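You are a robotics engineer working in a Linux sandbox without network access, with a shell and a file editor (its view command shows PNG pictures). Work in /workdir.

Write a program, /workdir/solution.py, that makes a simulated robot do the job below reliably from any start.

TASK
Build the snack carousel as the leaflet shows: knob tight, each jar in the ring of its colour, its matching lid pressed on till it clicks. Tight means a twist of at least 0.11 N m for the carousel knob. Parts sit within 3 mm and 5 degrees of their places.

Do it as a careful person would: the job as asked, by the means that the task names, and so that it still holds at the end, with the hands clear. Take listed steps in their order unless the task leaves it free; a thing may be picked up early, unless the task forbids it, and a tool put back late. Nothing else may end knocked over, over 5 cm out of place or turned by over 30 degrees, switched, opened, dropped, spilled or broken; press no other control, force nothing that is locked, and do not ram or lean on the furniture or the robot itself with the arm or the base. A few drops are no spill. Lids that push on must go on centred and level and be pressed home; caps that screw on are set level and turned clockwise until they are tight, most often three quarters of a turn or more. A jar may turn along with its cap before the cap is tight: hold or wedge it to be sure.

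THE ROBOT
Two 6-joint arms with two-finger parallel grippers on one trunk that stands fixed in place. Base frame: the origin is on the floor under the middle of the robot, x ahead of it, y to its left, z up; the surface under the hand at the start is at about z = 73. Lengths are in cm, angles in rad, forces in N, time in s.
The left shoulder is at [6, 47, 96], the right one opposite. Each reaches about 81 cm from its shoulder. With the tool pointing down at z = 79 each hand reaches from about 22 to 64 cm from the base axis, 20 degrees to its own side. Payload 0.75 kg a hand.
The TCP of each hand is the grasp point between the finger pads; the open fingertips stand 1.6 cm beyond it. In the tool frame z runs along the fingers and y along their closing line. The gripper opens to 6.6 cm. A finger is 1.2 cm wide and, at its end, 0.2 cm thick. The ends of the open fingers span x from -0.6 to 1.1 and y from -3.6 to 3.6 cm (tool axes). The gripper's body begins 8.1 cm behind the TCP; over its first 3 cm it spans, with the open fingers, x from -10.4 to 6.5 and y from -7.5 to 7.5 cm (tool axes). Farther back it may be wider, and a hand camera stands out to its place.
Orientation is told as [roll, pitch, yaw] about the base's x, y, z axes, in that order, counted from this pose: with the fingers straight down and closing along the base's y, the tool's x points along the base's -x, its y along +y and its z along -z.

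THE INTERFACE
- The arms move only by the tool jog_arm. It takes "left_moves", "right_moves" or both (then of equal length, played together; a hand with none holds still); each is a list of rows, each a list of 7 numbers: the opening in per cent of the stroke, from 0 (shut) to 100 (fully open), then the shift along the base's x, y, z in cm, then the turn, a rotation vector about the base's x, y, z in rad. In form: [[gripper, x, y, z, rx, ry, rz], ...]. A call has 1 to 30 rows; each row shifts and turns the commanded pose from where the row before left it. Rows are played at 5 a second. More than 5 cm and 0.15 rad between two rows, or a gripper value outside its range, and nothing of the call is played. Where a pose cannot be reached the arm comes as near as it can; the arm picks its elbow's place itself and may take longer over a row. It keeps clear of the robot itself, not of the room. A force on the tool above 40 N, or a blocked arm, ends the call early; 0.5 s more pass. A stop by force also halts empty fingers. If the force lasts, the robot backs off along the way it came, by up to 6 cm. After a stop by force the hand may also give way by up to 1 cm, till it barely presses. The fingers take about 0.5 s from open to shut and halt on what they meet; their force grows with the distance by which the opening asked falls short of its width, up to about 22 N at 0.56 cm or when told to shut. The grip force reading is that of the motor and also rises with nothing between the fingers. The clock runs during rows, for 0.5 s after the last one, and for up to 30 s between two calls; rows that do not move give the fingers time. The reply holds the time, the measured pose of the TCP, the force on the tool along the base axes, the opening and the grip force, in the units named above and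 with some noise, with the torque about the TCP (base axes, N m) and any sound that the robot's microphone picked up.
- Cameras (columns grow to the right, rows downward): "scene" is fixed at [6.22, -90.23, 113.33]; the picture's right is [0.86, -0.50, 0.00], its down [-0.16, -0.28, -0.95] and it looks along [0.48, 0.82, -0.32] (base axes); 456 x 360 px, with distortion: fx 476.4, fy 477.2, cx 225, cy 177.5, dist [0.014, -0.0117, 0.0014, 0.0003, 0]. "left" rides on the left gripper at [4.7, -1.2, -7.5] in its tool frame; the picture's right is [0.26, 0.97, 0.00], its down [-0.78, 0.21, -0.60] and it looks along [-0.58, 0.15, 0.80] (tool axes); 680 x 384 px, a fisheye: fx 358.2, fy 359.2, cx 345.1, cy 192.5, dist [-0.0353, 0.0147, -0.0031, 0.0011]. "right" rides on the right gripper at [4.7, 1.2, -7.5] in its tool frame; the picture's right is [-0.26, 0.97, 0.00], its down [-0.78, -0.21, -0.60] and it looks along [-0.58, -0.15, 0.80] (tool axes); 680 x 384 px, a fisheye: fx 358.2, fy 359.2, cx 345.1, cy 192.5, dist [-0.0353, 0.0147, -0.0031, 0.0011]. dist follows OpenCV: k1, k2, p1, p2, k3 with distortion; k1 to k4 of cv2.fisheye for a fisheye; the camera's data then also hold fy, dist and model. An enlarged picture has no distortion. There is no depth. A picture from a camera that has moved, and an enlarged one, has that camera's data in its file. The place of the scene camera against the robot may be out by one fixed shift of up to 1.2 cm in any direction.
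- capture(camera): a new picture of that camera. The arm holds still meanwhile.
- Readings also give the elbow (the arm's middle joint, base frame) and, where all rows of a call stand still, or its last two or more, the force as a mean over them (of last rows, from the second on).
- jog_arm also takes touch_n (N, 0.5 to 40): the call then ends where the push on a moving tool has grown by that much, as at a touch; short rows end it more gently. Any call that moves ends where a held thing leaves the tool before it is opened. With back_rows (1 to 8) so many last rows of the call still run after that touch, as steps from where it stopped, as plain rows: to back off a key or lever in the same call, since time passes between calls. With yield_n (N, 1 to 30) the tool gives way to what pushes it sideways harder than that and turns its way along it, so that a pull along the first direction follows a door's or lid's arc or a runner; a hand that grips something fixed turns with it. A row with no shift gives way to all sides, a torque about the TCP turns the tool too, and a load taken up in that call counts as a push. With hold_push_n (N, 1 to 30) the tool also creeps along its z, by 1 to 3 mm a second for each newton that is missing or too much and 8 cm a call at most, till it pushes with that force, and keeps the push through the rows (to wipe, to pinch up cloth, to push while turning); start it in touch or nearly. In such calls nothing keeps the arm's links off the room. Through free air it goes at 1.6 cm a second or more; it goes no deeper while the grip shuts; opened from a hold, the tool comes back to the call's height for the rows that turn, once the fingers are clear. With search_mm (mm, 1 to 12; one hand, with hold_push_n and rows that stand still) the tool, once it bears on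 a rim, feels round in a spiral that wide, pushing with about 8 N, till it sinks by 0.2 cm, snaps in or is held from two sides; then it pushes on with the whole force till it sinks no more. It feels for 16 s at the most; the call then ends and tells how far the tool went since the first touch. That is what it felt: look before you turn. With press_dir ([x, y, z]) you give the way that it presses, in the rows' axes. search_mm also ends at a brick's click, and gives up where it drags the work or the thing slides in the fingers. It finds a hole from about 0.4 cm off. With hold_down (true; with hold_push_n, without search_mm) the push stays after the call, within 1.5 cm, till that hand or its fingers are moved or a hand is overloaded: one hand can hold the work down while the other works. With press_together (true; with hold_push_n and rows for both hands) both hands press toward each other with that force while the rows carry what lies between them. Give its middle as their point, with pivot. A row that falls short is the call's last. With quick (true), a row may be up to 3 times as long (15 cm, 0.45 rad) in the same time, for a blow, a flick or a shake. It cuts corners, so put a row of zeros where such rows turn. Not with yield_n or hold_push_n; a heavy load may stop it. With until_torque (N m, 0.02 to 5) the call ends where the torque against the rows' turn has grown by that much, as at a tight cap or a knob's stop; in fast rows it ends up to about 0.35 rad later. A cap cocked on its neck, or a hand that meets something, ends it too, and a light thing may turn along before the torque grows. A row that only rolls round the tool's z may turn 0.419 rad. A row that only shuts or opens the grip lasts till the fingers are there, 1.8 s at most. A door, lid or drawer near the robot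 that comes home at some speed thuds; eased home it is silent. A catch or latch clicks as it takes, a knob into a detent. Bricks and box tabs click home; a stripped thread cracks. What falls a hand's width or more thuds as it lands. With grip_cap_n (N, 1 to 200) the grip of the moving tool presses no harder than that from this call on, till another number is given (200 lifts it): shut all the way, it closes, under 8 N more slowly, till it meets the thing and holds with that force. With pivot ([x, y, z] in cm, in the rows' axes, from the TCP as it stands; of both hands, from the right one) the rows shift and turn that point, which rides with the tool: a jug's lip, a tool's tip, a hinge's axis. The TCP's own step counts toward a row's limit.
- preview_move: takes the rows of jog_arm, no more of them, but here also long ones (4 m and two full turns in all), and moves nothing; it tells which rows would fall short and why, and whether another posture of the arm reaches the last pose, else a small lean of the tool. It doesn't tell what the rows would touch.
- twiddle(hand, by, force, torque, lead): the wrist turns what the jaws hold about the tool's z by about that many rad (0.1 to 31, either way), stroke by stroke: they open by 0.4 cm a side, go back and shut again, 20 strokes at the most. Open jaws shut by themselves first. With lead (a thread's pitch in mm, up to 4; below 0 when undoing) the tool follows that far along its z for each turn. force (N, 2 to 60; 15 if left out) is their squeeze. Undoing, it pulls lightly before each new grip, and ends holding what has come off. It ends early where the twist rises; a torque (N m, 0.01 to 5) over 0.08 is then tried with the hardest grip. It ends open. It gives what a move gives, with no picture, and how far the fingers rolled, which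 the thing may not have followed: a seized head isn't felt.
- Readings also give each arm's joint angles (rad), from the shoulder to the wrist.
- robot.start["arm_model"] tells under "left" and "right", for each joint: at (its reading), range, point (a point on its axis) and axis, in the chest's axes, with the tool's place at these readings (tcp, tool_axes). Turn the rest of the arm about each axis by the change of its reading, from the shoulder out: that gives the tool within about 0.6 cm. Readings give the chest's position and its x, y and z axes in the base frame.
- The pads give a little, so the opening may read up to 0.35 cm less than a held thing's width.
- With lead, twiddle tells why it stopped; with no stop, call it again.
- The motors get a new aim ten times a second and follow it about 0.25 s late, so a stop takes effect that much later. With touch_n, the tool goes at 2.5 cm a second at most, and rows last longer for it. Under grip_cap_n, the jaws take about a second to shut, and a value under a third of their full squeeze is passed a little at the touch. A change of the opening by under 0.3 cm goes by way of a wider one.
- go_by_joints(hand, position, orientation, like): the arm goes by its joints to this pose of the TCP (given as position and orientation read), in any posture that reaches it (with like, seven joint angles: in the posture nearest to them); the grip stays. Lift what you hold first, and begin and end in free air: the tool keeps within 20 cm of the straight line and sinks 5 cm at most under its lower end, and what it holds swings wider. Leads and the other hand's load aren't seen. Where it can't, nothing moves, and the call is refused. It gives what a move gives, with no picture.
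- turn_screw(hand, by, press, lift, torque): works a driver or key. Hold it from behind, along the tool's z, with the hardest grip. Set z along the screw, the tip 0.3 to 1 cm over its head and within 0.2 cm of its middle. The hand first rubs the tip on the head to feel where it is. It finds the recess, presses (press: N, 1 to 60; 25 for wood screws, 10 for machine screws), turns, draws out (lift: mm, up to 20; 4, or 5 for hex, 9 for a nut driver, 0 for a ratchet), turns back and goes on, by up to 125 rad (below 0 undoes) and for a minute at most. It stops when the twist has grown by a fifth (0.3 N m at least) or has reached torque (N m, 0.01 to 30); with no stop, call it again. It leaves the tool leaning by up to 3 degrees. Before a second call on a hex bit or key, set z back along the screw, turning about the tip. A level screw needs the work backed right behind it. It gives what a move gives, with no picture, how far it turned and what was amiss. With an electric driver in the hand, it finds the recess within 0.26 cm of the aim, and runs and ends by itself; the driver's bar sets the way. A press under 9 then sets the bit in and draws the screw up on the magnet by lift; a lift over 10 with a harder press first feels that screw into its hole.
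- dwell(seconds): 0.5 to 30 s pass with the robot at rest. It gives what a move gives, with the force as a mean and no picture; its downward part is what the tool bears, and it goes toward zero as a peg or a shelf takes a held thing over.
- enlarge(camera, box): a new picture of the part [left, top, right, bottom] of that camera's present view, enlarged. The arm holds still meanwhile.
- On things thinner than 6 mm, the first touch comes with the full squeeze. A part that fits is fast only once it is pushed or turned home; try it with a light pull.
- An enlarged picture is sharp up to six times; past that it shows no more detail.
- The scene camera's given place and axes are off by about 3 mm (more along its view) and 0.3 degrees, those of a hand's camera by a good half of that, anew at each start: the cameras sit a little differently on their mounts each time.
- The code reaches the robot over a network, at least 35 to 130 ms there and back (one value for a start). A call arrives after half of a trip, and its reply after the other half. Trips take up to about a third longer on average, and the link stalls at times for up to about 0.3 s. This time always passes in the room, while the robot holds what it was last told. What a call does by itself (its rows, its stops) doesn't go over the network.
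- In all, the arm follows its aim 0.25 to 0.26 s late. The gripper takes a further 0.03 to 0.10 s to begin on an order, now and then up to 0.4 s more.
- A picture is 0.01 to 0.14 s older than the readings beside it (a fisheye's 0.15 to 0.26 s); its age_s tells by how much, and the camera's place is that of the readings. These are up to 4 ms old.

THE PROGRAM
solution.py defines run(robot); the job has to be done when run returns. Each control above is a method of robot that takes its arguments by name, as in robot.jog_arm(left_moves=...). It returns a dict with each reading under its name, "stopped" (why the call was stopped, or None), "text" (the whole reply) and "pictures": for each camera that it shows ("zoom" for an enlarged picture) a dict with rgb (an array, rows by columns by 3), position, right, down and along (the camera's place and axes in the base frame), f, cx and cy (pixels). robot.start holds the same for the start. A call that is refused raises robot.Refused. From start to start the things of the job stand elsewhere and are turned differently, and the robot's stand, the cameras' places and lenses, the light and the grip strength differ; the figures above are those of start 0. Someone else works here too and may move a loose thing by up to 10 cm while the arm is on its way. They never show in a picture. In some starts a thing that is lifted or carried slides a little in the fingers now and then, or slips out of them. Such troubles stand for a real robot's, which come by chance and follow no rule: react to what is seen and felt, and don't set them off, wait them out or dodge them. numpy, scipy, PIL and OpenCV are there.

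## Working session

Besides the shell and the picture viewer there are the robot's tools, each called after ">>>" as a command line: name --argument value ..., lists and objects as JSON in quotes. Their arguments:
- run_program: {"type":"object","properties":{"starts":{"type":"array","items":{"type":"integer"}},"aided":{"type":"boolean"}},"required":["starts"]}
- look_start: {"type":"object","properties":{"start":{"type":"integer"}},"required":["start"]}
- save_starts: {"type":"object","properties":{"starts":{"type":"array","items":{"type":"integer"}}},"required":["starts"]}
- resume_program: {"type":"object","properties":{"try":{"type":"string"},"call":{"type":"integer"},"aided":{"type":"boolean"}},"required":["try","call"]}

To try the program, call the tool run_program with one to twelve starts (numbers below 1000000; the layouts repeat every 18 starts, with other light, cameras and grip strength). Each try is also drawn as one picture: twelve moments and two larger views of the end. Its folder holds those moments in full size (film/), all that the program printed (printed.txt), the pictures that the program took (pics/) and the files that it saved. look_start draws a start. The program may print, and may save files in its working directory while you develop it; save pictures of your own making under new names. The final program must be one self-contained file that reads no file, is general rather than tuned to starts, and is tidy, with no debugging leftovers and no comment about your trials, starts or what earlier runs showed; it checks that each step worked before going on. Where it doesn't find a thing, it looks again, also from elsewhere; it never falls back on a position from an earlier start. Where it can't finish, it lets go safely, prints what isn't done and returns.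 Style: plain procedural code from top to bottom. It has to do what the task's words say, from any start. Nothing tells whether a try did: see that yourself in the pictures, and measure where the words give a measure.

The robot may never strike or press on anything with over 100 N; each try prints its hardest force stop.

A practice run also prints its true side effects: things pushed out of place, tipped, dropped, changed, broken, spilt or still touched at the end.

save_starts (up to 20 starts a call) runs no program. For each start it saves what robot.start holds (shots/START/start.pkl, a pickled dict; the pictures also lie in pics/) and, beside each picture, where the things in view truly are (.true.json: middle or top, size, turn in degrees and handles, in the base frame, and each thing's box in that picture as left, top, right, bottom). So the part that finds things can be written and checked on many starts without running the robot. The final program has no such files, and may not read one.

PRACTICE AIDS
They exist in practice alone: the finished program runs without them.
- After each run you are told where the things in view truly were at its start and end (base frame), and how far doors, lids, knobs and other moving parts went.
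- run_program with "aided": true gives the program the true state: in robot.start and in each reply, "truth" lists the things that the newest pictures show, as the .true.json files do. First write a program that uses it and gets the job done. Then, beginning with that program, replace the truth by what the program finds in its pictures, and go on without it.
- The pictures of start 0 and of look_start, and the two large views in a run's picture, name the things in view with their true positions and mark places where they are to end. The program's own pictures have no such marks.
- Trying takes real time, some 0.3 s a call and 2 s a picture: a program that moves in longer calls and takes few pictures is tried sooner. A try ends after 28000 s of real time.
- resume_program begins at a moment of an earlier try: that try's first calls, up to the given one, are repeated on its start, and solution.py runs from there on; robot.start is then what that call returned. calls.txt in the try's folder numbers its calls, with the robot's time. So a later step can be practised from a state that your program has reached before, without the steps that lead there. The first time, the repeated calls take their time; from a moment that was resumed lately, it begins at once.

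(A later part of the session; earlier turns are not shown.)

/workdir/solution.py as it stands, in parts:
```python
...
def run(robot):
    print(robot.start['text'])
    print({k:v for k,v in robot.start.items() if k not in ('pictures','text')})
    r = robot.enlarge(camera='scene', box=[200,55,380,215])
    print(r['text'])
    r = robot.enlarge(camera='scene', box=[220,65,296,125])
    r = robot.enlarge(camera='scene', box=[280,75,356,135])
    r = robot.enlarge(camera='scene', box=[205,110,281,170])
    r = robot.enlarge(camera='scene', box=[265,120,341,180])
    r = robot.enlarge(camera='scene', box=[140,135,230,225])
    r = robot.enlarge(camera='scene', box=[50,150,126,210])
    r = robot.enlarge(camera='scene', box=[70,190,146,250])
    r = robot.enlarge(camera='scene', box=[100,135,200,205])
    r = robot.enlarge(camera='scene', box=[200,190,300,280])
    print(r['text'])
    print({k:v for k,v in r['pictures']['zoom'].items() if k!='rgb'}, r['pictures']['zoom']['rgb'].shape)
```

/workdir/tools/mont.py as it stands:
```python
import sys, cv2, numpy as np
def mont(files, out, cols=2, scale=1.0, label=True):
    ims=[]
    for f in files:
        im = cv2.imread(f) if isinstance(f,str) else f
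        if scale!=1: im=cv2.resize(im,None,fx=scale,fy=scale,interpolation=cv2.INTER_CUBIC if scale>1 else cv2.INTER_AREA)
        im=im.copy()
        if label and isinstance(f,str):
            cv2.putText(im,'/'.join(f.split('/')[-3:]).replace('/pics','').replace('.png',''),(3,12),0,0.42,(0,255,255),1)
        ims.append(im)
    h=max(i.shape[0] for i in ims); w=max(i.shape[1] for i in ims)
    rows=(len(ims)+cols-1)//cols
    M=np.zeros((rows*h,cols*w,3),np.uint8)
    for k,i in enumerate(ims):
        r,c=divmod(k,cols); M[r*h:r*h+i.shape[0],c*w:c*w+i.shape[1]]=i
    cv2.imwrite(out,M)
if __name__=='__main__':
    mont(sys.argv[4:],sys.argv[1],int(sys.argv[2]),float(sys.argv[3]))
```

View /workdir/tmp/a.png

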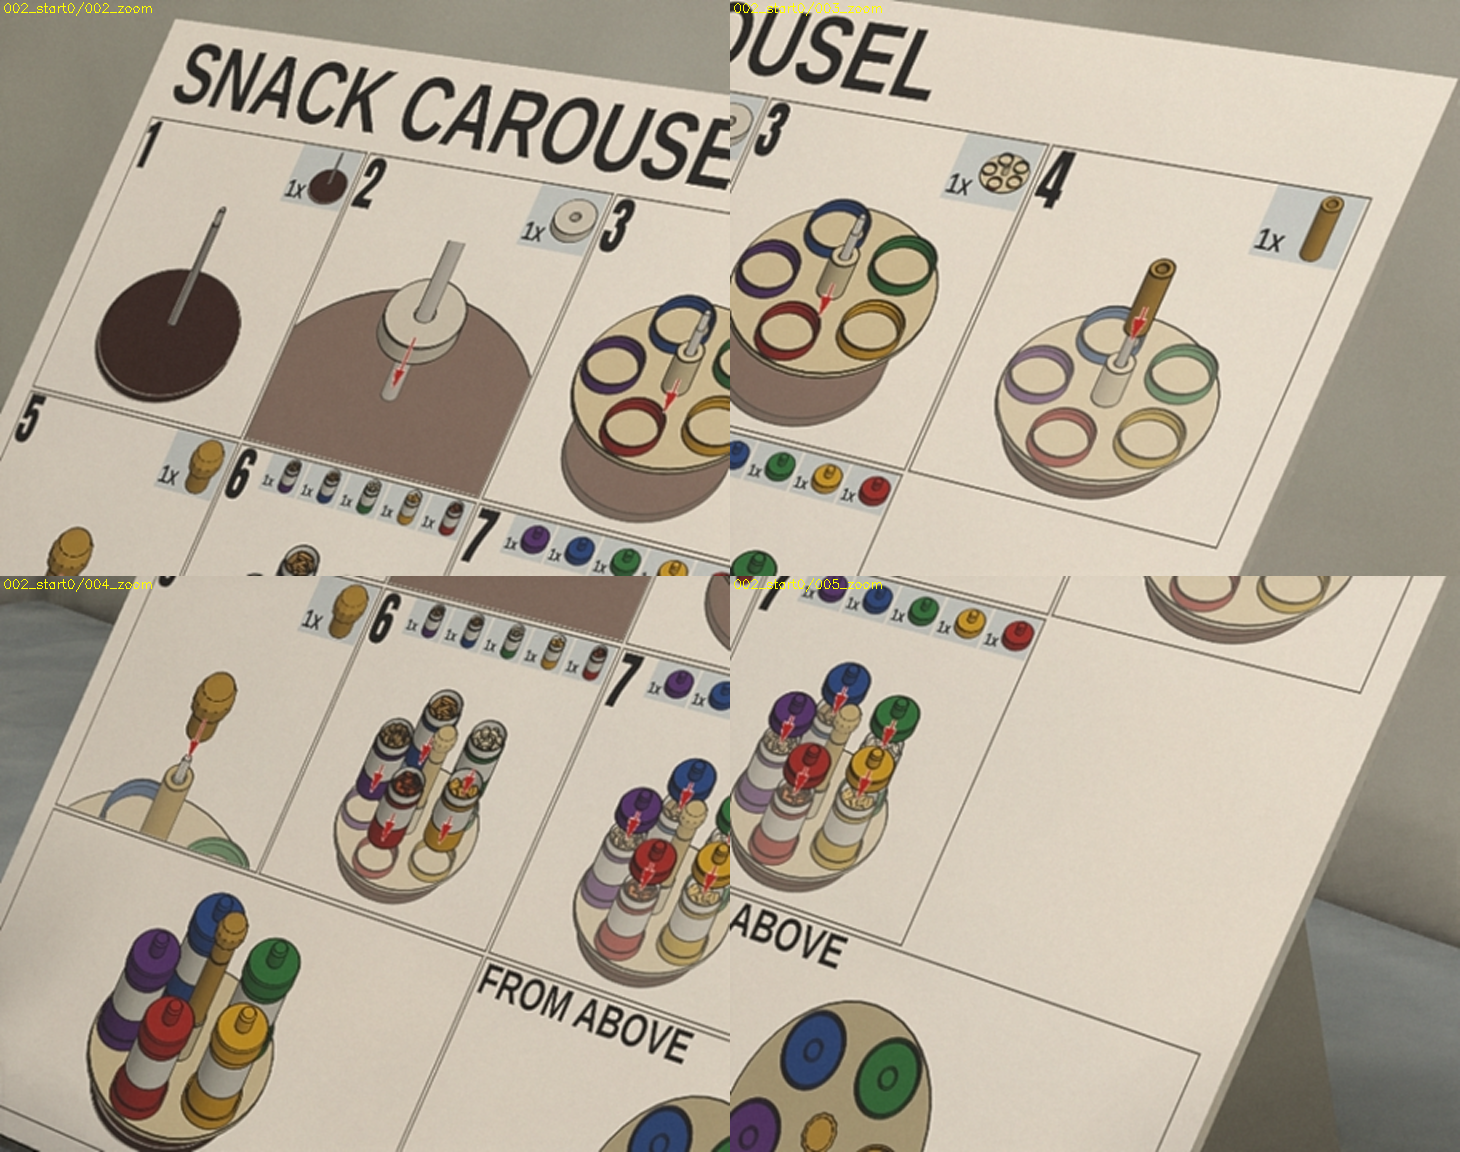

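View /workdir/tmp/b.png

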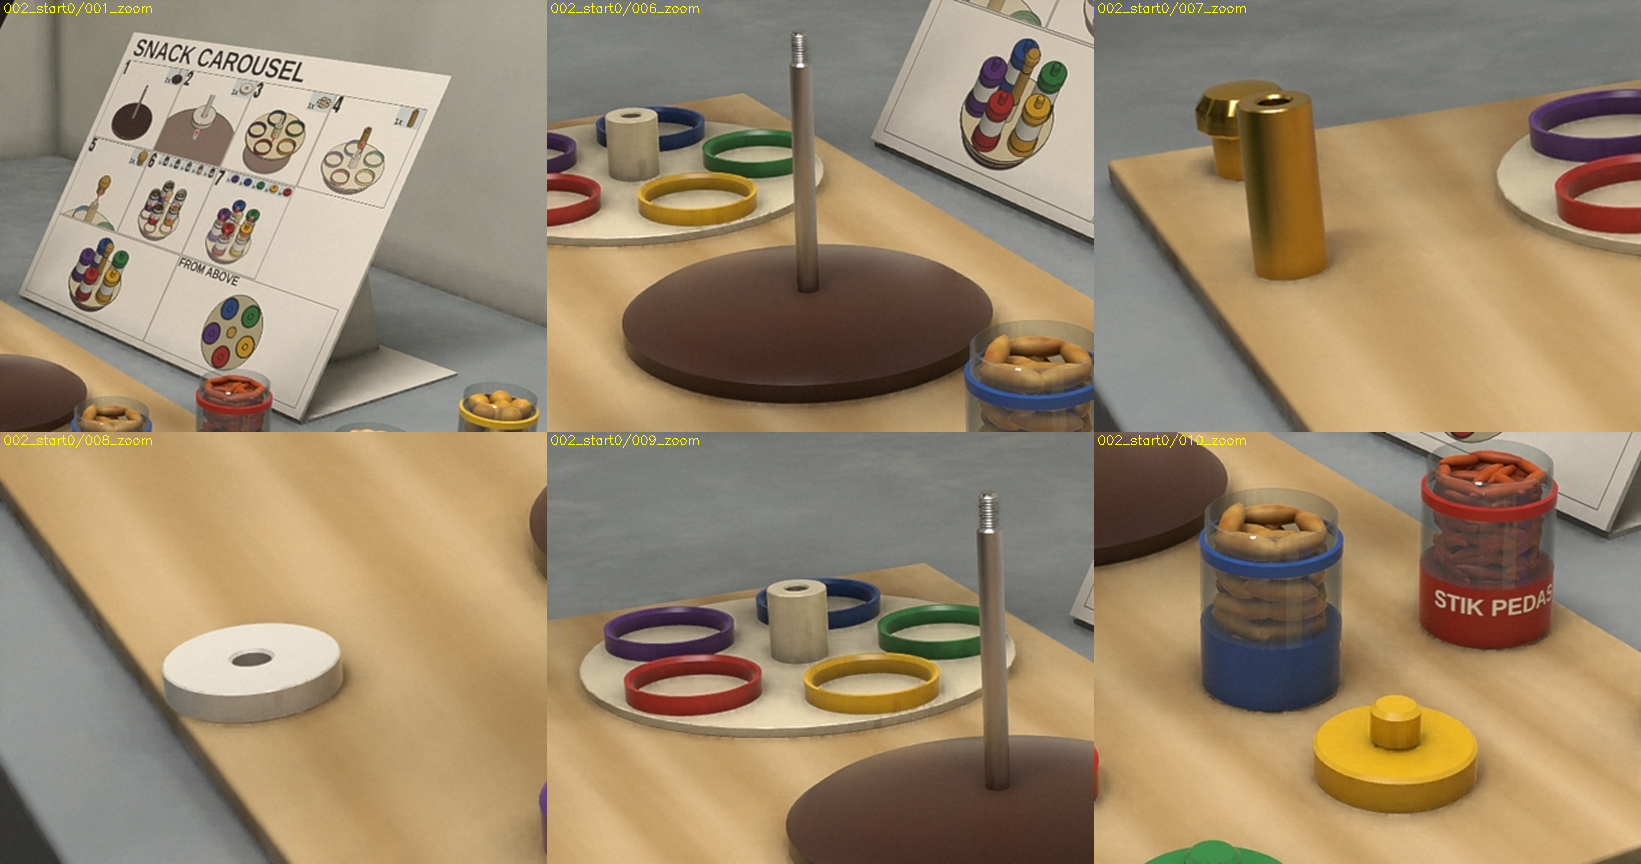

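```bash
cd /workdir && python3 tools/mont.py tmp/a.png 4 1.0 $(for i in 0 1 2 3 4 5 6 7 8 9 10 11; do echo shots/$i/pics/000_scene.png; done); cat shots/0/pics/000_scene.true.json | head -c 1500; echo; python3 - <<'EOF'
import json,pickle
for s in range(18):
    T={}
    for c in ('scene','left','right'):
        d=json.load(open(f'/workdir/shots/{s}/pics/000_{c}.true.json'))
        d = d if isinstance(d,list) else d.get('things',d)
        for t in d: T[t['name']]=t
    st=pickle.load(open(f'/workdir/shots/{s}/start.pkl','rb'))
    sc=st['pictures']['scene']
    print(s, 'scene',sc['position'],sc['along'],sc['f'],sc['rgb'].shape,'L',st['left_position'],'R',st['right_position'],st['chest position'])
    print('   ','; '.join(f"{n.replace('carousel ','').replace('snack ','').replace('jar lid','lid')} {t['centre']}" + (f" {t['yaw']}" if 'board' in n or 'turnt' in n else '') for n,t in T.items()))
EOF
```

```text
{"time_s": 0.0, "things": [{"name": "carousel base", "centre": [47.0, 0.0, 81.0], "size": [17.0, 17.0, 14.2], "yaw": -90.0, "tilt": 0, "foot_top_z": [73.9, 88.1], "box": [144, 141, 221, 219]}, {"name": "bearing ring", "centre": [28.8, -2.6, 74.3], "size": [4.8, 4.8, 0.9], "yaw": 178.0, "tilt": 0, "foot_top_z": [73.9, 74.8], "box": [93, 216, 117, 230]}, {"name": "carousel turntable", "centre": [48.0, 24.5, 75.8], "size": [20.8, 20.8, 3.9], "yaw": -65.0, "tilt": 0, "foot_top_z": [73.9, 77.8], "box": [106, 157, 186, 187]}, {"name": "carousel column", "centre": [29.5, 22.6, 76.9], "size": [2.4, 2.3, 6.0], "yaw": 38.0, "tilt": 0, "foot_top_z": [73.9, 79.8], "box": [70, 163, 82, 189]}, {"name": "red snack jar", "centre": [56.7, -21.2, 77.4], "size": [5.4, 5.4, 7.0], "yaw": -23.0, "tilt": 0, "foot_top_z": [73.9, 80.9], "box": [260, 191, 290, 235]}, {"name": "yellow snack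 jar", "centre": [72.6, -31.0, 76.5], "size": [5.4, 5.4, 7.0], "yaw": 151.0, "tilt": 0, "foot_top_z": [73.0, 80.0], "box": [356, 196, 389, 241]}, {"name": "green snack jar", "centre": [58.0, -44.8, 76.5], "size": [5.4, 5.4, 7.0], "yaw": -94.0, "tilt": 0, "foot_top_z": [73.0, 80.0], "box": [352, 241, 393, 298]}, {"name": "blue snack jar", "centre": [46.5, -21.4, 77.4], "size": [5.4, 5.4, 7.0], "yaw": 105.0, "tilt": 0, "foot_top_z": [73.9, 80.9], "box": [215, 201, 245, 248]}, {"name": "purple snack jar", "centre": [58.4, -33.7, 77.4], "size": [5.4, 5.4, 7.0], "yaw": -86.0, "tilt": 0, "foot_top_z": [73.9, 80.9], "box": 
0 scene [  6.22 -90.23 113.33] [ 0.4754  0.8193 -0.3205] 476.4 (360, 456, 3) L [38.75, 15.38, 95.09] R [35.93, -21.32, 106.08] [-0.01, -0.02, 96.01]
    base [47.0, 0.0, 81.0]; bearing ring [28.8, -2.6, 74.3]; turntable [48.0, 24.5, 75.8] -65.0; column [29.5, 22.6, 76.9]; red jar [56.7, -21.2, 77.4]; yellow jar [72.6, -31.0, 76.5]; green jar [58.0, -44.8, 76.5]; blue jar [46.5, -21.4, 77.4]; purple jar [58.4, -33.7, 77.4]; knob [30.8, 34.0, 75.5]; red lid [34.5, -24.2, 75.2]; yellow lid [46.6, -29.8, 75.2]; green lid [36.2, -35.2, 75.2]; blue lid [41.3, -44.6, 74.3]; purple lid [35.0, -16.4, 75.2]; board [43.5, 0.0, 73.4] -90.0
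1 scene [ 14.55  -6.79 188.55] [ 0.2448  0.1169 -0.9625] 358.5 (360, 456, 3) L [33.02, 12.6, 98.26] R [33.5, -11.32, 102.16] [-0.01, -0.01, 96.01]
    base [47.0, 0.0, 81.0]; bearing ring [32.0, 15.0, 74.3]; turntable [47.2, 30.5, 75.8] -87.0; column [49.8, 16.0, 76.9]; red jar [39.8, -15.6, 77.4]; yellow jar [47.3, -16.5, 77.4]; green jar [56.0, -16.5, 77.4]; blue jar [69.7, -23.3, 76.5]; purple jar [27.4, -20.7, 77.4]; knob [27.4, 36.2, 75.5]; red lid [27.4, 6.0, 75.2]; yellow lid [27.9, -4.9, 75.2]; green lid [37.3, -27.4, 75.2]; blue lid [44.0, -38.6, 75.1]; purple lid [39.7, -48.6, 74.3]; board [43.5, 0.0, 73.4] -90.0
2 scene [ -27.   -138.11  154.12] [ 0.3562  0.8362 -0.4171] 485.4 (360, 456, 3) L [35.8, 21.6, 104.01] R [33.79, -10.06, 103.26] [0.02, -0.02, 95.99]
    base [42.0, 5.0, 81.0]; bearing ring [22.8, 27.3, 74.3]; turntable [43.0, 29.5, 75.8] -65.0; column [26.1, 14.4, 76.9]; red jar [51.9, -19.4, 77.4]; yellow jar [42.0, -13.6, 77.4]; green jar [51.0, -11.5, 77.4]; blue jar [53.4, -29.2, 77.4]; purple jar [35.4, -31.9, 77.4]; knob [25.6, 34.1, 75.5]; red lid [33.9, -11.9, 75.2]; yellow lid [37.5, -22.2, 75.2]; green lid [25.8, -31.8, 75.2]; blue lid [22.6, -22.4, 75.2]; purple lid [25.2, 4.6, 75.2]; board [38.5, 5.0, 73.4] -90.0
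3 scene [ 27.48 -92.31 126.7 ] [ 0.1926  0.8614 -0.47  ] 366.2 (360, 456, 3) L [33.2, 12.08, 99.48] R [38.59, -15.61, 95.14] [-0.01, -0.0, 96.02]
    base [52.0, 0.0, 81.0]; bearing ring [32.6, 12.7, 74.3]; turntable [53.8, 24.4, 75.8] 174.0; column [29.0, 21.4, 76.0]; red jar [53.0, -32.1, 77.4]; yellow jar [76.2, -33.3, 76.5]; green jar [31.7, -11.7, 77.4]; blue jar [39.7, -44.3, 76.5]; purple jar [62.3, -43.0, 75.7]; knob [34.9, 24.4, 75.5]; red lid [35.3, -2.4, 75.2]; yellow lid [41.8, -24.9, 75.2]; green lid [61.4, -28.6, 75.2]; blue lid [31.7, -26.7, 75.2]; purple lid [50.3, -21.6, 75.2]; board [48.5, 0.0, 73.4] -90.0
4 scene [ 14.91 -88.24 113.  ] [ 0.3081  0.9015 -0.3039] 412.9 (360, 456, 3) L [39.48, 21.42, 99.37] R [33.5, -11.01, 103.32] [-0.01, 0.02, 95.99]
    base [52.0, 5.0, 81.0]; bearing ring [33.9, 25.2, 74.3]; turntable [53.0, 29.5, 75.8] -65.0; column [31.9, 9.4, 76.9]; red jar [59.6, -21.0, 77.4]; yellow jar [36.4, -19.2, 77.4]; green jar [60.1, -12.5, 77.4]; blue jar [51.3, -39.6, 76.5]; purple jar [55.8, -29.8, 77.4]; knob [32.9, 37.1, 75.5]; red lid [33.9, 2.8, 75.2]; yellow lid [64.9, -29.5, 75.2]; green lid [36.3, -34.1, 75.0]; blue lid [46.0, -11.6, 75.2]; purple lid [35.7, -6.4, 75.2]; board [48.5, 5.0, 73.4] -90.0
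5 scene [ -19.13 -107.68  140.96] [ 0.4407  0.7783 -0.4471] 485.4 (360, 456, 3) L [32.58, 13.59, 98.86] R [30.52, -18.0, 107.09] [0.01, -0.0, 95.99]
    base [47.0, 0.0, 81.0]; bearing ring [26.3, 34.7, 74.3]; turntable [47.0, 28.6, 75.8] -176.0; column [32.2, 40.3, 76.0]; red jar [56.0, -25.2, 77.4]; yellow jar [29.3, -8.1, 77.4]; green jar [56.0, -16.5, 77.4]; blue jar [41.1, -25.1, 77.4]; purple jar [73.2, -25.6, 76.5]; knob [25.3, 5.1, 74.6]; red lid [29.8, -32.7, 75.2]; yellow lid [25.8, -19.7, 75.1]; green lid [55.4, -40.3, 74.8]; blue lid [46.7, -35.7, 75.2]; purple lid [44.7, -16.5, 75.2]; board [43.5, 0.0, 73.4] -90.0
6 scene [  -2.06 -112.49  135.31] [ 0.3426  0.846  -0.4086] 485.4 (360, 456, 3) L [36.88, 19.59, 100.46] R [37.5, -18.18, 100.45] [0.01, 0.01, 96.0]
    base [52.0, 5.0, 81.0]; bearing ring [57.4, 22.7, 74.3]; turntable [50.6, 41.1, 75.8] -78.0; column [36.3, 3.4, 76.9]; red jar [61.0, -20.2, 77.4]; yellow jar [52.3, -11.5, 77.4]; green jar [61.0, -11.5, 77.4]; blue jar [35.3, -15.5, 77.4]; purple jar [54.1, -35.0, 77.0]; knob [29.5, 37.2, 74.6]; red lid [31.6, -4.2, 75.2]; yellow lid [46.9, -19.8, 75.2]; green lid [44.1, -34.0, 75.0]; blue lid [71.3, -27.7, 74.3]; purple lid [34.6, -25.6, 75.2]; board [48.5, 5.0, 73.4] -90.0
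7 scene [  4.79 -92.59 120.67] [ 0.3913  0.8385 -0.3791] 367.3 (360, 456, 3) L [32.59, 13.68, 105.62] R [31.43, -16.32, 104.55] [0.01, 0.02, 96.01]
    base [47.0, 0.0, 81.0]; bearing ring [26.6, 16.8, 74.3]; turntable [46.7, 34.5, 75.8] 97.0; column [28.9, -4.1, 76.9]; red jar [61.7, -45.7, 76.5]; yellow jar [46.8, -40.8, 76.9]; green jar [56.0, -16.5, 77.4]; blue jar [68.7, -31.4, 76.5]; purple jar [56.0, -33.8, 77.4]; knob [27.5, 37.3, 75.5]; red lid [44.8, -25.4, 75.2]; yellow lid [30.6, 3.0, 75.2]; green lid [30.2, -38.7, 75.1]; blue lid [28.5, -29.3, 75.2]; purple lid [26.1, -17.0, 75.2]; board [43.5, 0.0, 73.4] -90.0
8 scene [ -56.58 -156.71  231.56] [ 0.4079  0.6569 -0.6342] 485.4 (360, 456, 3) L [36.9, 19.54, 100.24] R [33.37, -11.42, 101.29] [0.0, -0.01, 95.99]
    base [47.6, 2.8, 81.0]; bearing ring [28.1, -0.8, 74.3]; turntable [45.6, 30.2, 75.8] -86.0; column [28.8, 41.6, 76.0]; red jar [75.8, -33.1, 76.5]; yellow jar [41.2, -17.7, 77.4]; green jar [56.0, -16.5, 77.4]; blue jar [34.1, -46.6, 76.5]; purple jar [53.3, -43.7, 76.5]; knob [29.6, 29.0, 75.5]; red lid [31.0, -31.8, 75.2]; yellow lid [30.4, -23.1, 75.2]; green lid [41.7, -26.6, 75.2]; blue lid [66.6, -27.8, 74.3]; purple lid [25.2, -10.8, 75.0]; board [43.5, 0.0, 73.4] -90.0
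9 scene [ 12.22  78.95 125.14] [ 0.2394 -0.8446 -0.479 ] 401.6 (360, 456, 3) L [33.79, 10.33, 102.33] R [30.68, -17.74, 106.67] [0.0, -0.0, 96.02]
    base [48.9, 3.8, 81.0]; bearing ring [29.5, 13.3, 74.3]; turntable [49.0, 29.3, 75.8] 3.0; column [26.7, 27.0, 76.9]; red jar [66.9, -29.9, 76.5]; yellow jar [46.3, -14.0, 77.4]; green jar [55.7, -37.5, 77.4]; blue jar [42.5, -26.1, 77.4]; purple jar [54.3, -26.1, 77.4]; knob [30.8, -0.9, 75.5]; red lid [29.5, -9.1, 75.2]; yellow lid [26.7, -20.0, 75.2]; green lid [33.5, -42.5, 74.3]; blue lid [29.7, -32.6, 75.2]; purple lid [43.8, -38.9, 75.1]; board [43.5, 0.0, 73.4] -90.0
10 scene [-15.45  -3.74 214.47] [ 0.389  -0.0081 -0.9212] 485.4 (360, 456, 3) L [28.04, 7.24, 107.83] R [37.4, -18.6, 97.77] [0.01, 0.0, 95.99]
    base [47.0, 0.0, 81.0]; bearing ring [28.1, 18.5, 74.3]; turntable [49.5, 28.8, 75.8] 176.0; column [33.1, 5.3, 76.9]; red jar [36.4, -36.6, 77.4]; yellow jar [27.9, -28.7, 77.4]; green jar [65.1, -25.9, 76.5]; blue jar [47.3, -25.2, 77.4]; purple jar [51.1, -33.8, 77.4]; knob [28.8, 28.1, 75.5]; red lid [27.9, -5.9, 75.2]; yellow lid [36.0, -26.6, 75.2]; green lid [49.3, -45.2, 74.3]; blue lid [68.5, -40.9, 74.3]; purple lid [28.8, -17.8, 75.2]; board [43.5, 0.0, 73.4] -90.0
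11 scene [   5.2  -122.13  136.51] [ 0.2652  0.8792 -0.3958] 485.4 (360, 456, 3) L [31.43, 16.35, 104.4] R [31.68, -15.77, 104.57] [0.01, 0.01, 95.99]
    base [47.0, 0.0, 81.0]; bearing ring [26.6, -1.4, 74.3]; turntable [46.4, 27.3, 75.8] -176.0; column [28.3, 36.3, 76.9]; red jar [30.3, -23.9, 77.4]; yellow jar [47.1, -18.6, 77.4]; green jar [56.0, -16.5, 77.4]; blue jar [54.9, -24.1, 77.4]; purple jar [60.2, -40.7, 76.9]; knob [27.3, 27.3, 75.5]; red lid [29.1, -14.6, 75.2]; yellow lid [39.6, -29.4, 75.2]; green lid [33.0, -38.8, 75.1]; blue lid [46.9, -38.8, 75.1]; purple lid [38.7, -16.5, 75.2]; board [43.5, 0.0, 73.4] -90.0
12 scene [-23.19 -56.39 129.32] [ 0.6605  0.6153 -0.4303] 344.7 (360, 456, 3) L [41.58, 22.37, 99.42] R [38.79, -15.19, 98.05] [-0.01, -0.01, 96.01]
    base [52.0, 5.0, 81.0]; bearing ring [34.6, 41.9, 74.3]; turntable [53.0, 29.5, 75.8] -65.0; column [32.4, 19.7, 76.9]; red jar [76.2, -21.6, 76.5]; yellow jar [52.3, -11.5, 77.4]; green jar [34.6, -13.1, 77.4]; blue jar [52.3, -20.2, 77.4]; purple jar [64.0, -32.7, 77.4]; knob [31.9, 34.4, 75.5]; red lid [31.0, 4.2, 75.2]; yellow lid [50.1, -40.7, 74.3]; green lid [37.4, -26.2, 75.2]; blue lid [55.0, -32.2, 75.2]; purple lid [43.7, -11.5, 75.2]; board [48.5, 5.0, 73.4] -90.0
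13 scene [  1.27 -91.17 127.66] [ 0.3711  0.8099 -0.4542] 382.3 (360, 456, 3) L [34.95, 4.85, 103.17] R [35.21, -22.55, 107.82] [0.0, 0.01, 95.98]
    base [47.0, 0.0, 81.0]; bearing ring [27.8, 31.1, 74.3]; turntable [48.0, 24.5, 75.8] -65.0; column [24.1, 15.0, 76.0]; red jar [56.0, -25.2, 77.4]; yellow jar [48.0, -21.3, 77.4]; green jar [57.2, -16.5, 77.4]; blue jar [30.0, -37.5, 77.4]; purple jar [38.8, -23.8, 77.4]; knob [29.0, -0.2, 75.5]; red lid [28.9, -20.1, 75.2]; yellow lid [60.0, -43.8, 74.3]; green lid [46.4, -44.2, 74.3]; blue lid [40.4, -33.6, 75.2]; purple lid [38.7, -16.5, 75.2]; board [43.5, 0.0, 73.4] -90.0
14 scene [  0.78 -80.68 123.37] [ 0.4166  0.8108 -0.4111] 378.7 (360, 456, 3) L [33.35, 25.34, 107.43] R [34.18, -8.46, 98.59] [-0.0, -0.02, 95.99]
    base [52.0, 5.0, 81.0]; bearing ring [31.3, 21.7, 74.3]; turntable [53.0, 29.5, 75.8] -65.0; column [29.3, 34.5, 76.0]; red jar [62.2, -19.5, 77.4]; yellow jar [35.4, -14.8, 77.4]; green jar [61.0, -11.5, 77.4]; blue jar [51.9, -17.0, 77.4]; purple jar [63.5, -32.0, 77.4]; knob [36.8, 50.2, 74.6]; red lid [41.2, -24.7, 75.2]; yellow lid [53.9, -39.1, 74.3]; green lid [31.9, -25.0, 75.2]; blue lid [38.5, -35.1, 74.9]; purple lid [31.6, 7.8, 75.2]; board [48.5, 5.0, 73.4] -90.0
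15 scene [  7.14 -93.07 119.54] [ 0.3474  0.854  -0.3874] 362.4 (360, 456, 3) L [38.72, 15.5, 97.2] R [33.82, -10.13, 100.43] [0.0, -0.01, 96.0]
    base [47.0, 0.0, 81.0]; bearing ring [28.0, 39.5, 74.0]; turntable [48.0, 24.5, 75.8] -65.0; column [23.4, 30.1, 76.0]; red jar [51.2, -32.2, 77.4]; yellow jar [28.7, 7.8, 77.4]; green jar [72.2, -23.0, 76.5]; blue jar [39.1, -46.9, 76.5]; purple jar [51.2, -42.9, 76.5]; knob [27.3, 19.5, 75.5]; red lid [30.1, -6.7, 75.2]; yellow lid [27.1, -30.0, 75.2]; green lid [48.1, -19.6, 75.2]; blue lid [68.5, -37.4, 74.3]; purple lid [35.3, -20.8, 75.2]; board [43.5, 0.0, 73.4] -90.0
16 scene [  3.06 -89.08 122.35] [ 0.3824  0.8182 -0.4294] 393.6 (360, 456, 3) L [28.23, 6.39, 106.31] R [34.45, -23.76, 104.64] [-0.01, -0.0, 96.01]
    base [47.0, 0.0, 81.0]; bearing ring [28.1, 1.2, 74.3]; turntable [48.0, 24.5, 75.8] -65.0; column [31.8, 8.1, 76.9]; red jar [56.0, -25.2, 77.4]; yellow jar [69.1, -26.0, 76.5]; green jar [56.0, -16.5, 77.4]; blue jar [50.5, -35.1, 77.4]; purple jar [66.5, -34.6, 76.5]; knob [29.1, 23.5, 75.5]; red lid [29.6, -11.2, 75.2]; yellow lid [54.4, -47.7, 74.3]; green lid [29.9, -40.8, 74.8]; blue lid [41.5, -35.7, 75.2]; purple lid [37.3, -20.5, 75.2]; board [43.5, 0.0, 73.4] -90.0
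17 scene [ 19.12 -91.57 105.55] [ 0.2814  0.9324 -0.227 ] 404.5 (360, 456, 3) L [31.84, 15.54, 103.41] R [27.13, -9.76, 106.33] [0.0, 0.0, 96.03]
    base [52.0, 5.0, 81.0]; bearing ring [30.6, 2.6, 74.1]; turntable [53.0, 29.5, 75.8] -65.0; column [29.3, 34.1, 76.0]; red jar [35.4, -14.6, 77.4]; yellow jar [52.3, -11.5, 77.4]; green jar [52.8, -20.0, 77.4]; blue jar [72.1, -24.4, 76.5]; purple jar [56.4, -41.6, 76.5]; knob [32.0, 22.7, 75.5]; red lid [44.5, -21.8, 75.2]; yellow lid [43.4, -37.8, 74.3]; green lid [61.0, -18.8, 75.2]; blue lid [31.0, -23.0, 75.2]; purple lid [43.7, -11.5, 75.2]; board [48.5, 5.0, 73.4] -90.0
```

View /workdir/tmp/a.png

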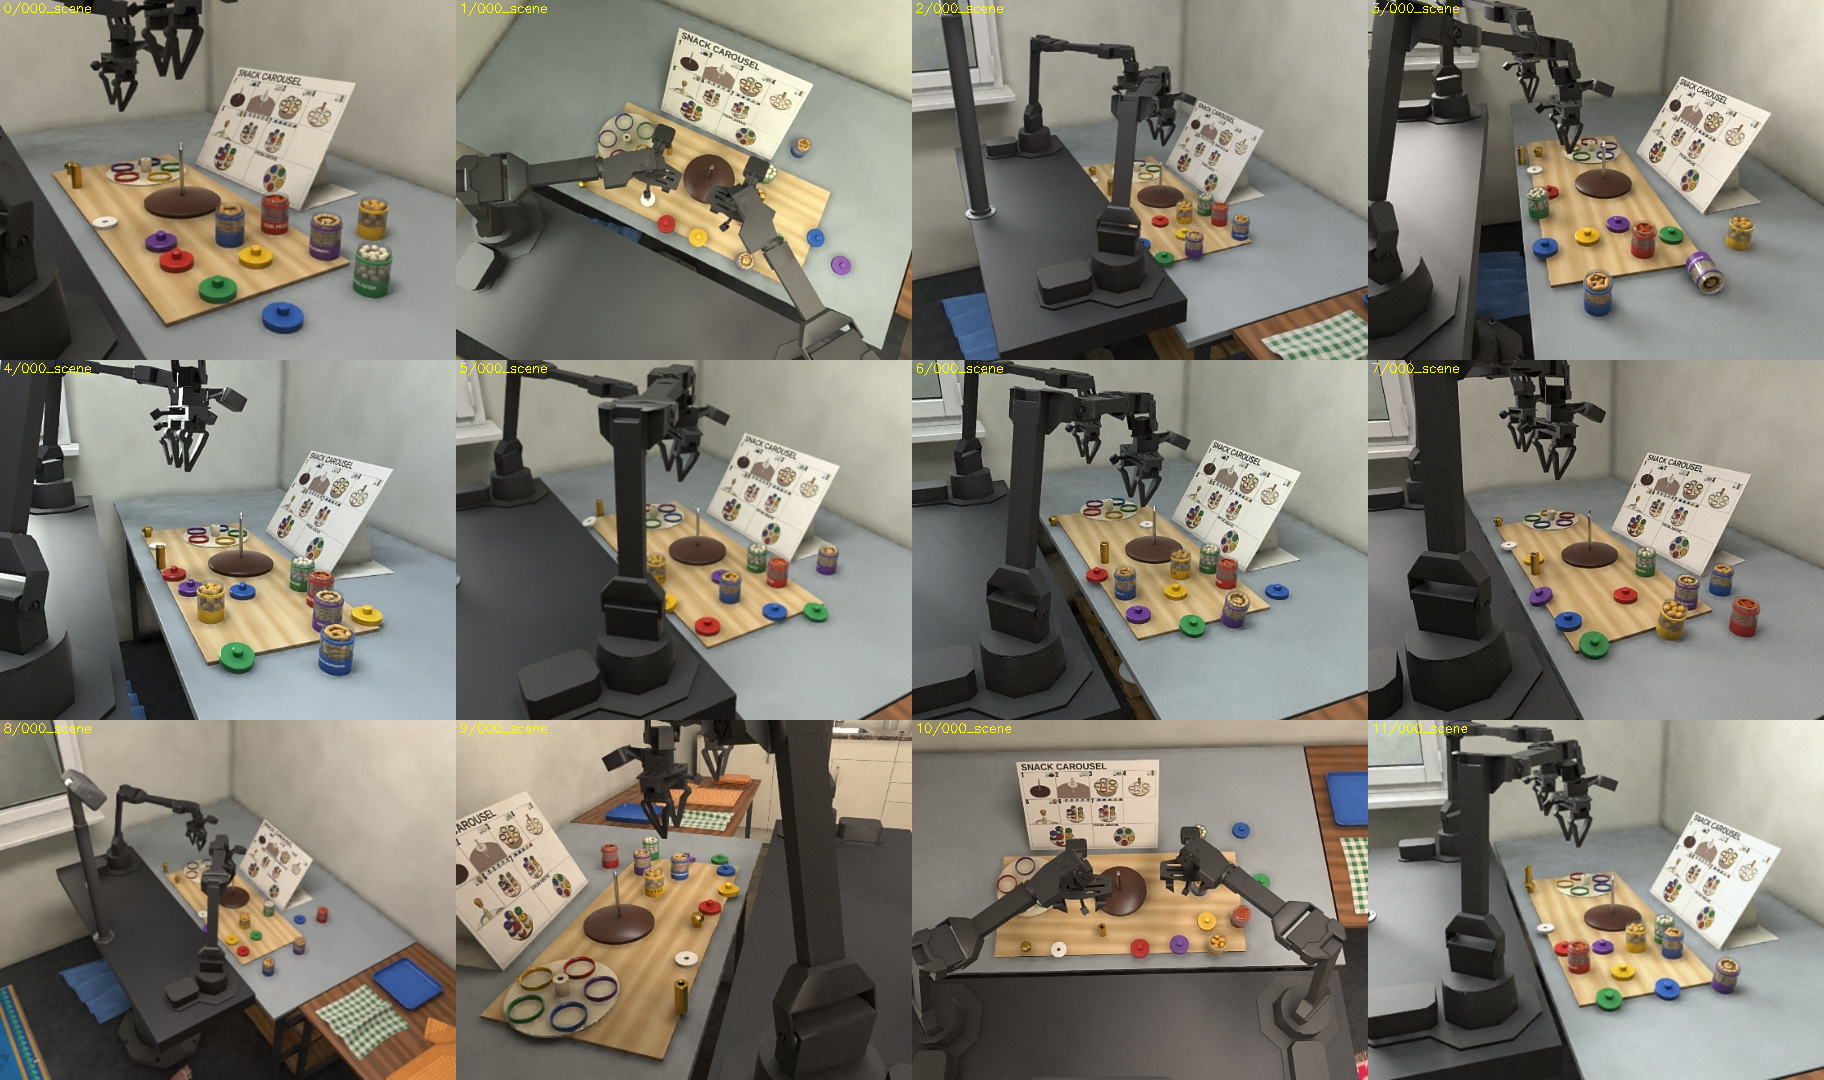

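```bash
cd /workdir && python3 tools/mont.py tmp/a.png 3 1.0 $(for i in 12 13 14 15 16 17; do echo shots/$i/pics/000_scene.png; done);  python3 - <<'EOF'
import json,pickle
for s in range(18):
    T={}
    for c in ('scene','left','right'):
        d=json.load(open(f'/workdir/shots/{s}/pics/000_{c}.true.json'))
        for t in d['things']: T[t['name']]=t
    print(s,len(T),[ (n,t['centre'],t['tilt'],t['foot_top_z'],t['size']) for n,t in T.items() if t['tilt']!=0])
    ks=set()
    for t in T.values(): ks|=set(t.keys())
st=pickle.load(open(f'/workdir/shots/3/start.pkl','rb'))
print(ks, st.keys())
for s in range(18):
    st=pickle.load(open(f'/workdir/shots/{s}/start.pkl','rb'))
    p=st['pictures']['left'];q=st['pictures']['right']
    print(s,p['f'],p['cx'],p['cy'],p['dist'],p['rgb'].shape,q['f'],q['cx'],q['cy'],st['left_opening'])
EOF
```

```text
0 16 []
1 16 [('blue jar lid', [44.0, -38.6, 75.1], 17, [72.8, 77.4], [5.8, 5.8, 2.7])]
2 16 []
3 16 [('purple snack jar', [62.3, -43.0, 75.7], 90, [72.0, 79.3], [5.4, 5.4, 7.0])]
4 16 [('green jar lid', [36.3, -34.1, 75.0], 14, [72.7, 77.3], [5.8, 5.8, 2.7])]
5 16 [('bearing ring', [26.3, 34.7, 74.3], 22, [73.0, 75.6], [4.8, 4.8, 0.9]), ('yellow jar lid', [25.8, -19.7, 75.1], 16, [72.8, 77.4], [5.8, 5.8, 2.7]), ('green jar lid', [55.4, -40.3, 74.8], 10, [73.0, 76.7], [5.8, 5.8, 2.7])]
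6 16 [('purple snack jar', [54.1, -35.0, 77.0], 14, [72.8, 81.2], [5.4, 5.4, 7.0]), ('green jar lid', [44.1, -34.0, 75.0], 15, [72.8, 77.2], [5.8, 5.8, 2.7])]
7 16 [('yellow snack jar', [46.8, -40.8, 76.9], 11, [72.9, 80.9], [5.4, 5.4, 7.0]), ('green jar lid', [30.2, -38.7, 75.1], 16, [72.7, 77.5], [5.8, 5.8, 2.7]), ('purple jar lid', [26.1, -17.0, 75.2], 18, [73.0, 77.4], [5.8, 5.8, 2.7])]
8 16 [('purple jar lid', [25.2, -10.8, 75.0], 13, [73.0, 77.0], [5.8, 5.8, 2.7])]
9 16 [('purple jar lid', [43.8, -38.9, 75.1], 15, [72.7, 77.4], [5.8, 5.8, 2.7])]
10 16 []
11 16 [('purple snack jar', [60.2, -40.7, 76.9], 11, [72.9, 81.0], [5.4, 5.4, 7.0]), ('green jar lid', [33.0, -38.8, 75.1], 16, [72.7, 77.5], [5.8, 5.8, 2.7]), ('blue jar lid', [46.9, -38.8, 75.1], 16, [72.9, 77.2], [5.8, 5.8, 2.7])]
12 16 [('red jar lid', [31.0, 4.2, 75.2], 18, [72.8, 77.5], [5.8, 5.8, 2.7])]
13 16 []
14 16 [('bearing ring', [31.3, 21.7, 74.3], 22, [72.6, 76.0], [4.8, 4.8, 0.9]), ('blue jar lid', [38.5, -35.1, 74.9], 11, [72.9, 76.8], [5.8, 5.8, 2.7])]
15 16 [('bearing ring', [28.0, 39.5, 74.0], 14, [72.7, 75.2], [4.8, 4.8, 0.9])]
16 16 [('green jar lid', [29.9, -40.8, 74.8], 9, [72.8, 76.8], [5.8, 5.8, 2.7])]
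17 16 [('bearing ring', [30.6, 2.6, 74.1], 16, [72.7, 75.5], [4.8, 4.8, 0.9]), ('blue jar lid', [31.0, -23.0, 75.2], 18, [72.8, 77.5], [5.8, 5.8, 2.7])]
{'name', 'size', 'box', 'tilt', 'foot_top_z', 'centre', 'yaw'} dict_keys(['stopped', 'text', 'time_s', 'left_position', 'left_orientation', 'left_ft_force', 'left_moment', 'left_opening', 'left_gripper_force', 'left_joint angles', 'left_elbow', 'right_position', 'right_orientation', 'right_ft_force', 'right_moment', 'right_opening', 'right_gripper_force', 'right_joint angles', 'right_elbow', 'chest position', 'chest axes', 'pictures', 'arm_model'])
0 358.2 345.1 192.5 [-0.0353  0.0147 -0.0031  0.0011] (384, 680, 3) 358.2 345.1 192.5 6.6
1 358.2 345.1 192.5 [-0.0353  0.0147 -0.0031  0.0011] (384, 680, 3) 358.2 345.1 192.5 6.59
2 358.2 345.1 192.5 [-0.0353  0.0147 -0.0031  0.0011] (384, 680, 3) 358.2 345.1 192.5 6.6
3 358.2 345.1 192.5 [-0.0353  0.0147 -0.0031  0.0011] (384, 680, 3) 358.2 345.1 192.5 6.59
4 358.2 345.1 192.5 [-0.0353  0.0147 -0.0031  0.0011] (384, 680, 3) 358.2 345.1 192.5 6.61
5 358.2 345.1 192.5 [-0.0353  0.0147 -0.0031  0.0011] (384, 680, 3) 358.2 345.1 192.5 6.6
6 358.2 345.1 192.5 [-0.0353  0.0147 -0.0031  0.0011] (384, 680, 3) 358.2 345.1 192.5 6.6
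7 358.2 345.1 192.5 [-0.0353  0.0147 -0.0031  0.0011] (384, 680, 3) 358.2 345.1 192.5 6.59
8 358.2 345.1 192.5 [-0.0353  0.0147 -0.0031  0.0011] (384, 680, 3) 358.2 345.1 192.5 6.59
9 358.2 345.1 192.5 [-0.0353  0.0147 -0.0031  0.0011] (384, 680, 3) 358.2 345.1 192.5 6.61
10 358.2 345.1 192.5 [-0.0353  0.0147 -0.0031  0.0011] (384, 680, 3) 358.2 345.1 192.5 6.61
11 358.2 345.1 192.5 [-0.0353  0.0147 -0.0031  0.0011] (384, 680, 3) 358.2 345.1 192.5 6.6
12 358.2 345.1 192.5 [-0.0353  0.0147 -0.0031  0.0011] (384, 680, 3) 358.2 345.1 192.5 6.61
13 358.2 345.1 192.5 [-0.0353  0.0147 -0.0031  0.0011] (384, 680, 3) 358.2 345.1 192.5 6.6
14 358.2 345.1 192.5 [-0.0353  0.0147 -0.0031  0.0011] (384, 680, 3) 358.2 345.1 192.5 6.6
15 358.2 345.1 192.5 [-0.0353  0.0147 -0.0031  0.0011] (384, 680, 3) 358.2 345.1 192.5 6.6
16 358.2 345.1 192.5 [-0.0353  0.0147 -0.0031  0.0011] (384, 680, 3) 358.2 345.1 192.5 6.59
17 358.2 345.1 192.5 [-0.0353  0.0147 -0.0031  0.0011] (384, 680, 3) 358.2 345.1 192.5 6.6
```

View /workdir/tmp/a.png

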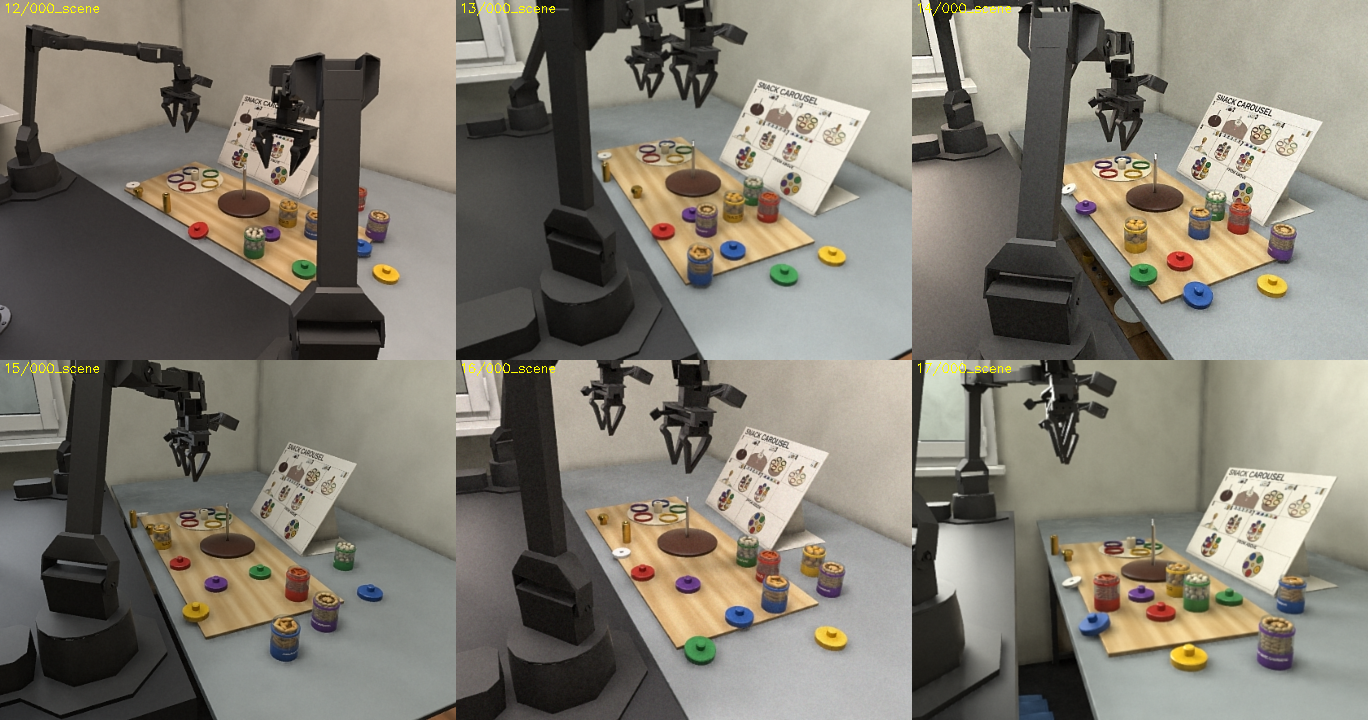

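>>> save_starts --starts '[18,19,20,21,22,23,24,25,26,27,28,29,30,31,32,33,34,35,39,57]'

```text
shots/18: start.pkl, pics/000_scene.true.json, pics/000_right.true.json, pics/000_left.true.json
shots/19: start.pkl, pics/000_scene.true.json, pics/000_right.true.json, pics/000_left.true.json
shots/20: start.pkl, pics/000_scene.true.json, pics/000_right.true.json, pics/000_left.true.json
shots/21: start.pkl, pics/000_scene.true.json, pics/000_right.true.json, pics/000_left.true.json
shots/22: start.pkl, pics/000_scene.true.json, pics/000_right.true.json, pics/000_left.true.json
shots/23: start.pkl, pics/000_scene.true.json, pics/000_right.true.json, pics/000_left.true.json
shots/24: start.pkl, pics/000_scene.true.json, pics/000_right.true.json, pics/000_left.true.json
shots/25: start.pkl, pics/000_scene.true.json, pics/000_right.true.json, pics/000_left.true.json
shots/26: start.pkl, pics/000_scene.true.json, pics/000_right.true.json, pics/000_left.true.json
shots/27: start.pkl, pics/000_scene.true.json, pics/000_right.true.json, pics/000_left.true.json
shots/28: start.pkl, pics/000_scene.true.json, pics/000_right.true.json, pics/000_left.true.json
shots/29: start.pkl, pics/000_scene.true.json, pics/000_right.true.json, pics/000_left.true.json
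shots/30: start.pkl, pics/000_scene.true.json, pics/000_right.true.json, pics/000_left.true.json
shots/31: start.pkl, pics/000_scene.true.json, pics/000_right.true.json, pics/000_left.true.json
shots/32: start.pkl, pics/000_scene.true.json, pics/000_right.true.json, pics/000_left.true.json
shots/33: start.pkl, pics/000_scene.true.json, pics/000_right.true.json, pics/000_left.true.json
shots/34: start.pkl, pics/000_scene.true.json, pics/000_right.true.json, pics/000_left.true.json
shots/35: start.pkl, pics/000_scene.true.json, pics/000_right.true.json, pics/000_left.true.json
shots/39: start.pkl, pics/000_scene.true.json, pics/000_right.true.json, pics/000_left.true.json
shots/57: start.pkl, pics/000_scene.true.json, pics/000_right.true.json, pics/000_left.true.json
```

```bash
cd /workdir && python3 - <<'EOF'
import json,pickle,numpy as np
def load(s):
    T={}
    for c in ('scene','left','right'):
        d=json.load(open(f'/workdir/shots/{s}/pics/000_{c}.true.json'))
        for t in d['things']: T[t['name']]=t
    return T,pickle.load(open(f'/workdir/shots/{s}/start.pkl','rb'))
for s in list(range(18,36))+[39,57]:
    A,a=load(s%18);B,b=load(s)
    print(s,round(max(np.linalg.norm(np.subtract(A[n]['centre'],B[n]['centre'])) for n in B),2),len(B),b['pictures']['scene']['position'],a['pictures']['scene']['position'],b['pictures']['scene']['f'],b['left_position'],a['left_position'])
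EOF
python3 tools/mont.py tmp/a.png 3 0.9 $(for i in 1 3 5 14 21 27; do echo shots/$i/pics/000_left.png shots/$i/pics/000_right.png; done)
```

```text
18 0.1 16 [ 13.75  80.61 122.4 ] [  6.22 -90.23 113.33] 432.1 [33.5, 11.33, 99.02] [38.75, 15.38, 95.09]
19 0.0 16 [ 14.15  -8.93 188.4 ] [ 14.55  -6.79 188.55] 362.6 [32.81, 13.23, 104.05] [33.02, 12.6, 98.26]
20 0.0 16 [ 10.72 -80.94 115.62] [ -27.   -138.11  154.12] 444.0 [32.62, 13.69, 105.44] [35.8, 21.6, 104.01]
21 0.0 16 [ 19.69 -93.53 118.54] [ 27.48 -92.31 126.7 ] 363.1 [32.99, 12.75, 103.82] [33.2, 12.08, 99.48]
22 0.0 16 [  5.63 -85.11 113.27] [ 14.91 -88.24 113.  ] 403.9 [32.52, 14.03, 104.32] [39.48, 21.42, 99.37]
23 0.0 16 [ 22.15 -90.33 122.45] [ -19.13 -107.68  140.96] 376.0 [31.86, 15.25, 102.76] [32.58, 13.59, 98.86]
24 0.0 16 [ 12.67 -84.64 117.09] [  -2.06 -112.49  135.31] 376.1 [32.4, 14.2, 104.93] [36.88, 19.59, 100.46]
25 0.0 16 [  20.71 -132.37  124.38] [  4.79 -92.59 120.67] 485.4 [32.72, 13.36, 104.21] [32.59, 13.68, 105.62]
26 0.0 16 [ -31.57 -107.74  148.43] [ -56.58 -156.71  231.56] 485.4 [38.02, 27.19, 102.15] [36.9, 19.54, 100.24]
27 0.0 16 [ 11.43  81.28 117.89] [ 12.22  78.95 125.14] 399.1 [34.42, 7.89, 103.18] [33.79, 10.33, 102.33]
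28 0.0 16 [  2.36 -88.84 128.77] [-15.45  -3.74 214.47] 373.6 [28.33, 5.95, 106.62] [28.04, 7.24, 107.83]
29 0.0 16 [ 15.15 -95.37 106.56] [   5.2  -122.13  136.51] 406.0 [37.75, 17.84, 97.49] [31.43, 16.35, 104.4]
30 0.0 16 [ -1.96  79.22 121.43] [-23.19 -56.39 129.32] 407.6 [26.35, 12.17, 106.49] [41.58, 22.37, 99.42]
31 0.0 16 [  3.43 -95.26 118.05] [  1.27 -91.17 127.66] 381.3 [34.51, 7.39, 100.32] [34.95, 4.85, 103.17]
32 0.0 16 [ -67.84 -201.2   159.58] [  0.78 -80.68 123.37] 485.4 [42.11, 28.2, 101.43] [33.35, 25.34, 107.43]
33 0.0 16 [ -20.05 -112.24  143.87] [  7.14 -93.07 119.54] 480.0 [31.33, 16.49, 105.28] [38.72, 15.5, 97.2]
34 0.0 16 [  0.75 -85.17 129.26] [  3.06 -89.08 122.35] 388.9 [27.66, 8.6, 107.47] [28.23, 6.39, 106.31]
35 0.0 16 [ 23.63  83.78 119.53] [ 19.12 -91.57 105.55] 365.6 [37.63, 23.33, 97.57] [31.84, 15.54, 103.41]
39 0.0 16 [ 12.64 -87.05 129.92] [ 27.48 -92.31 126.7 ] 439.9 [30.88, 17.36, 107.21] [33.2, 12.08, 99.48]
57 0.0 16 [ 23.39 -92.01 125.47] [ 27.48 -92.31 126.7 ] 365.6 [32.15, 14.77, 101.97] [33.2, 12.08, 99.48]
```

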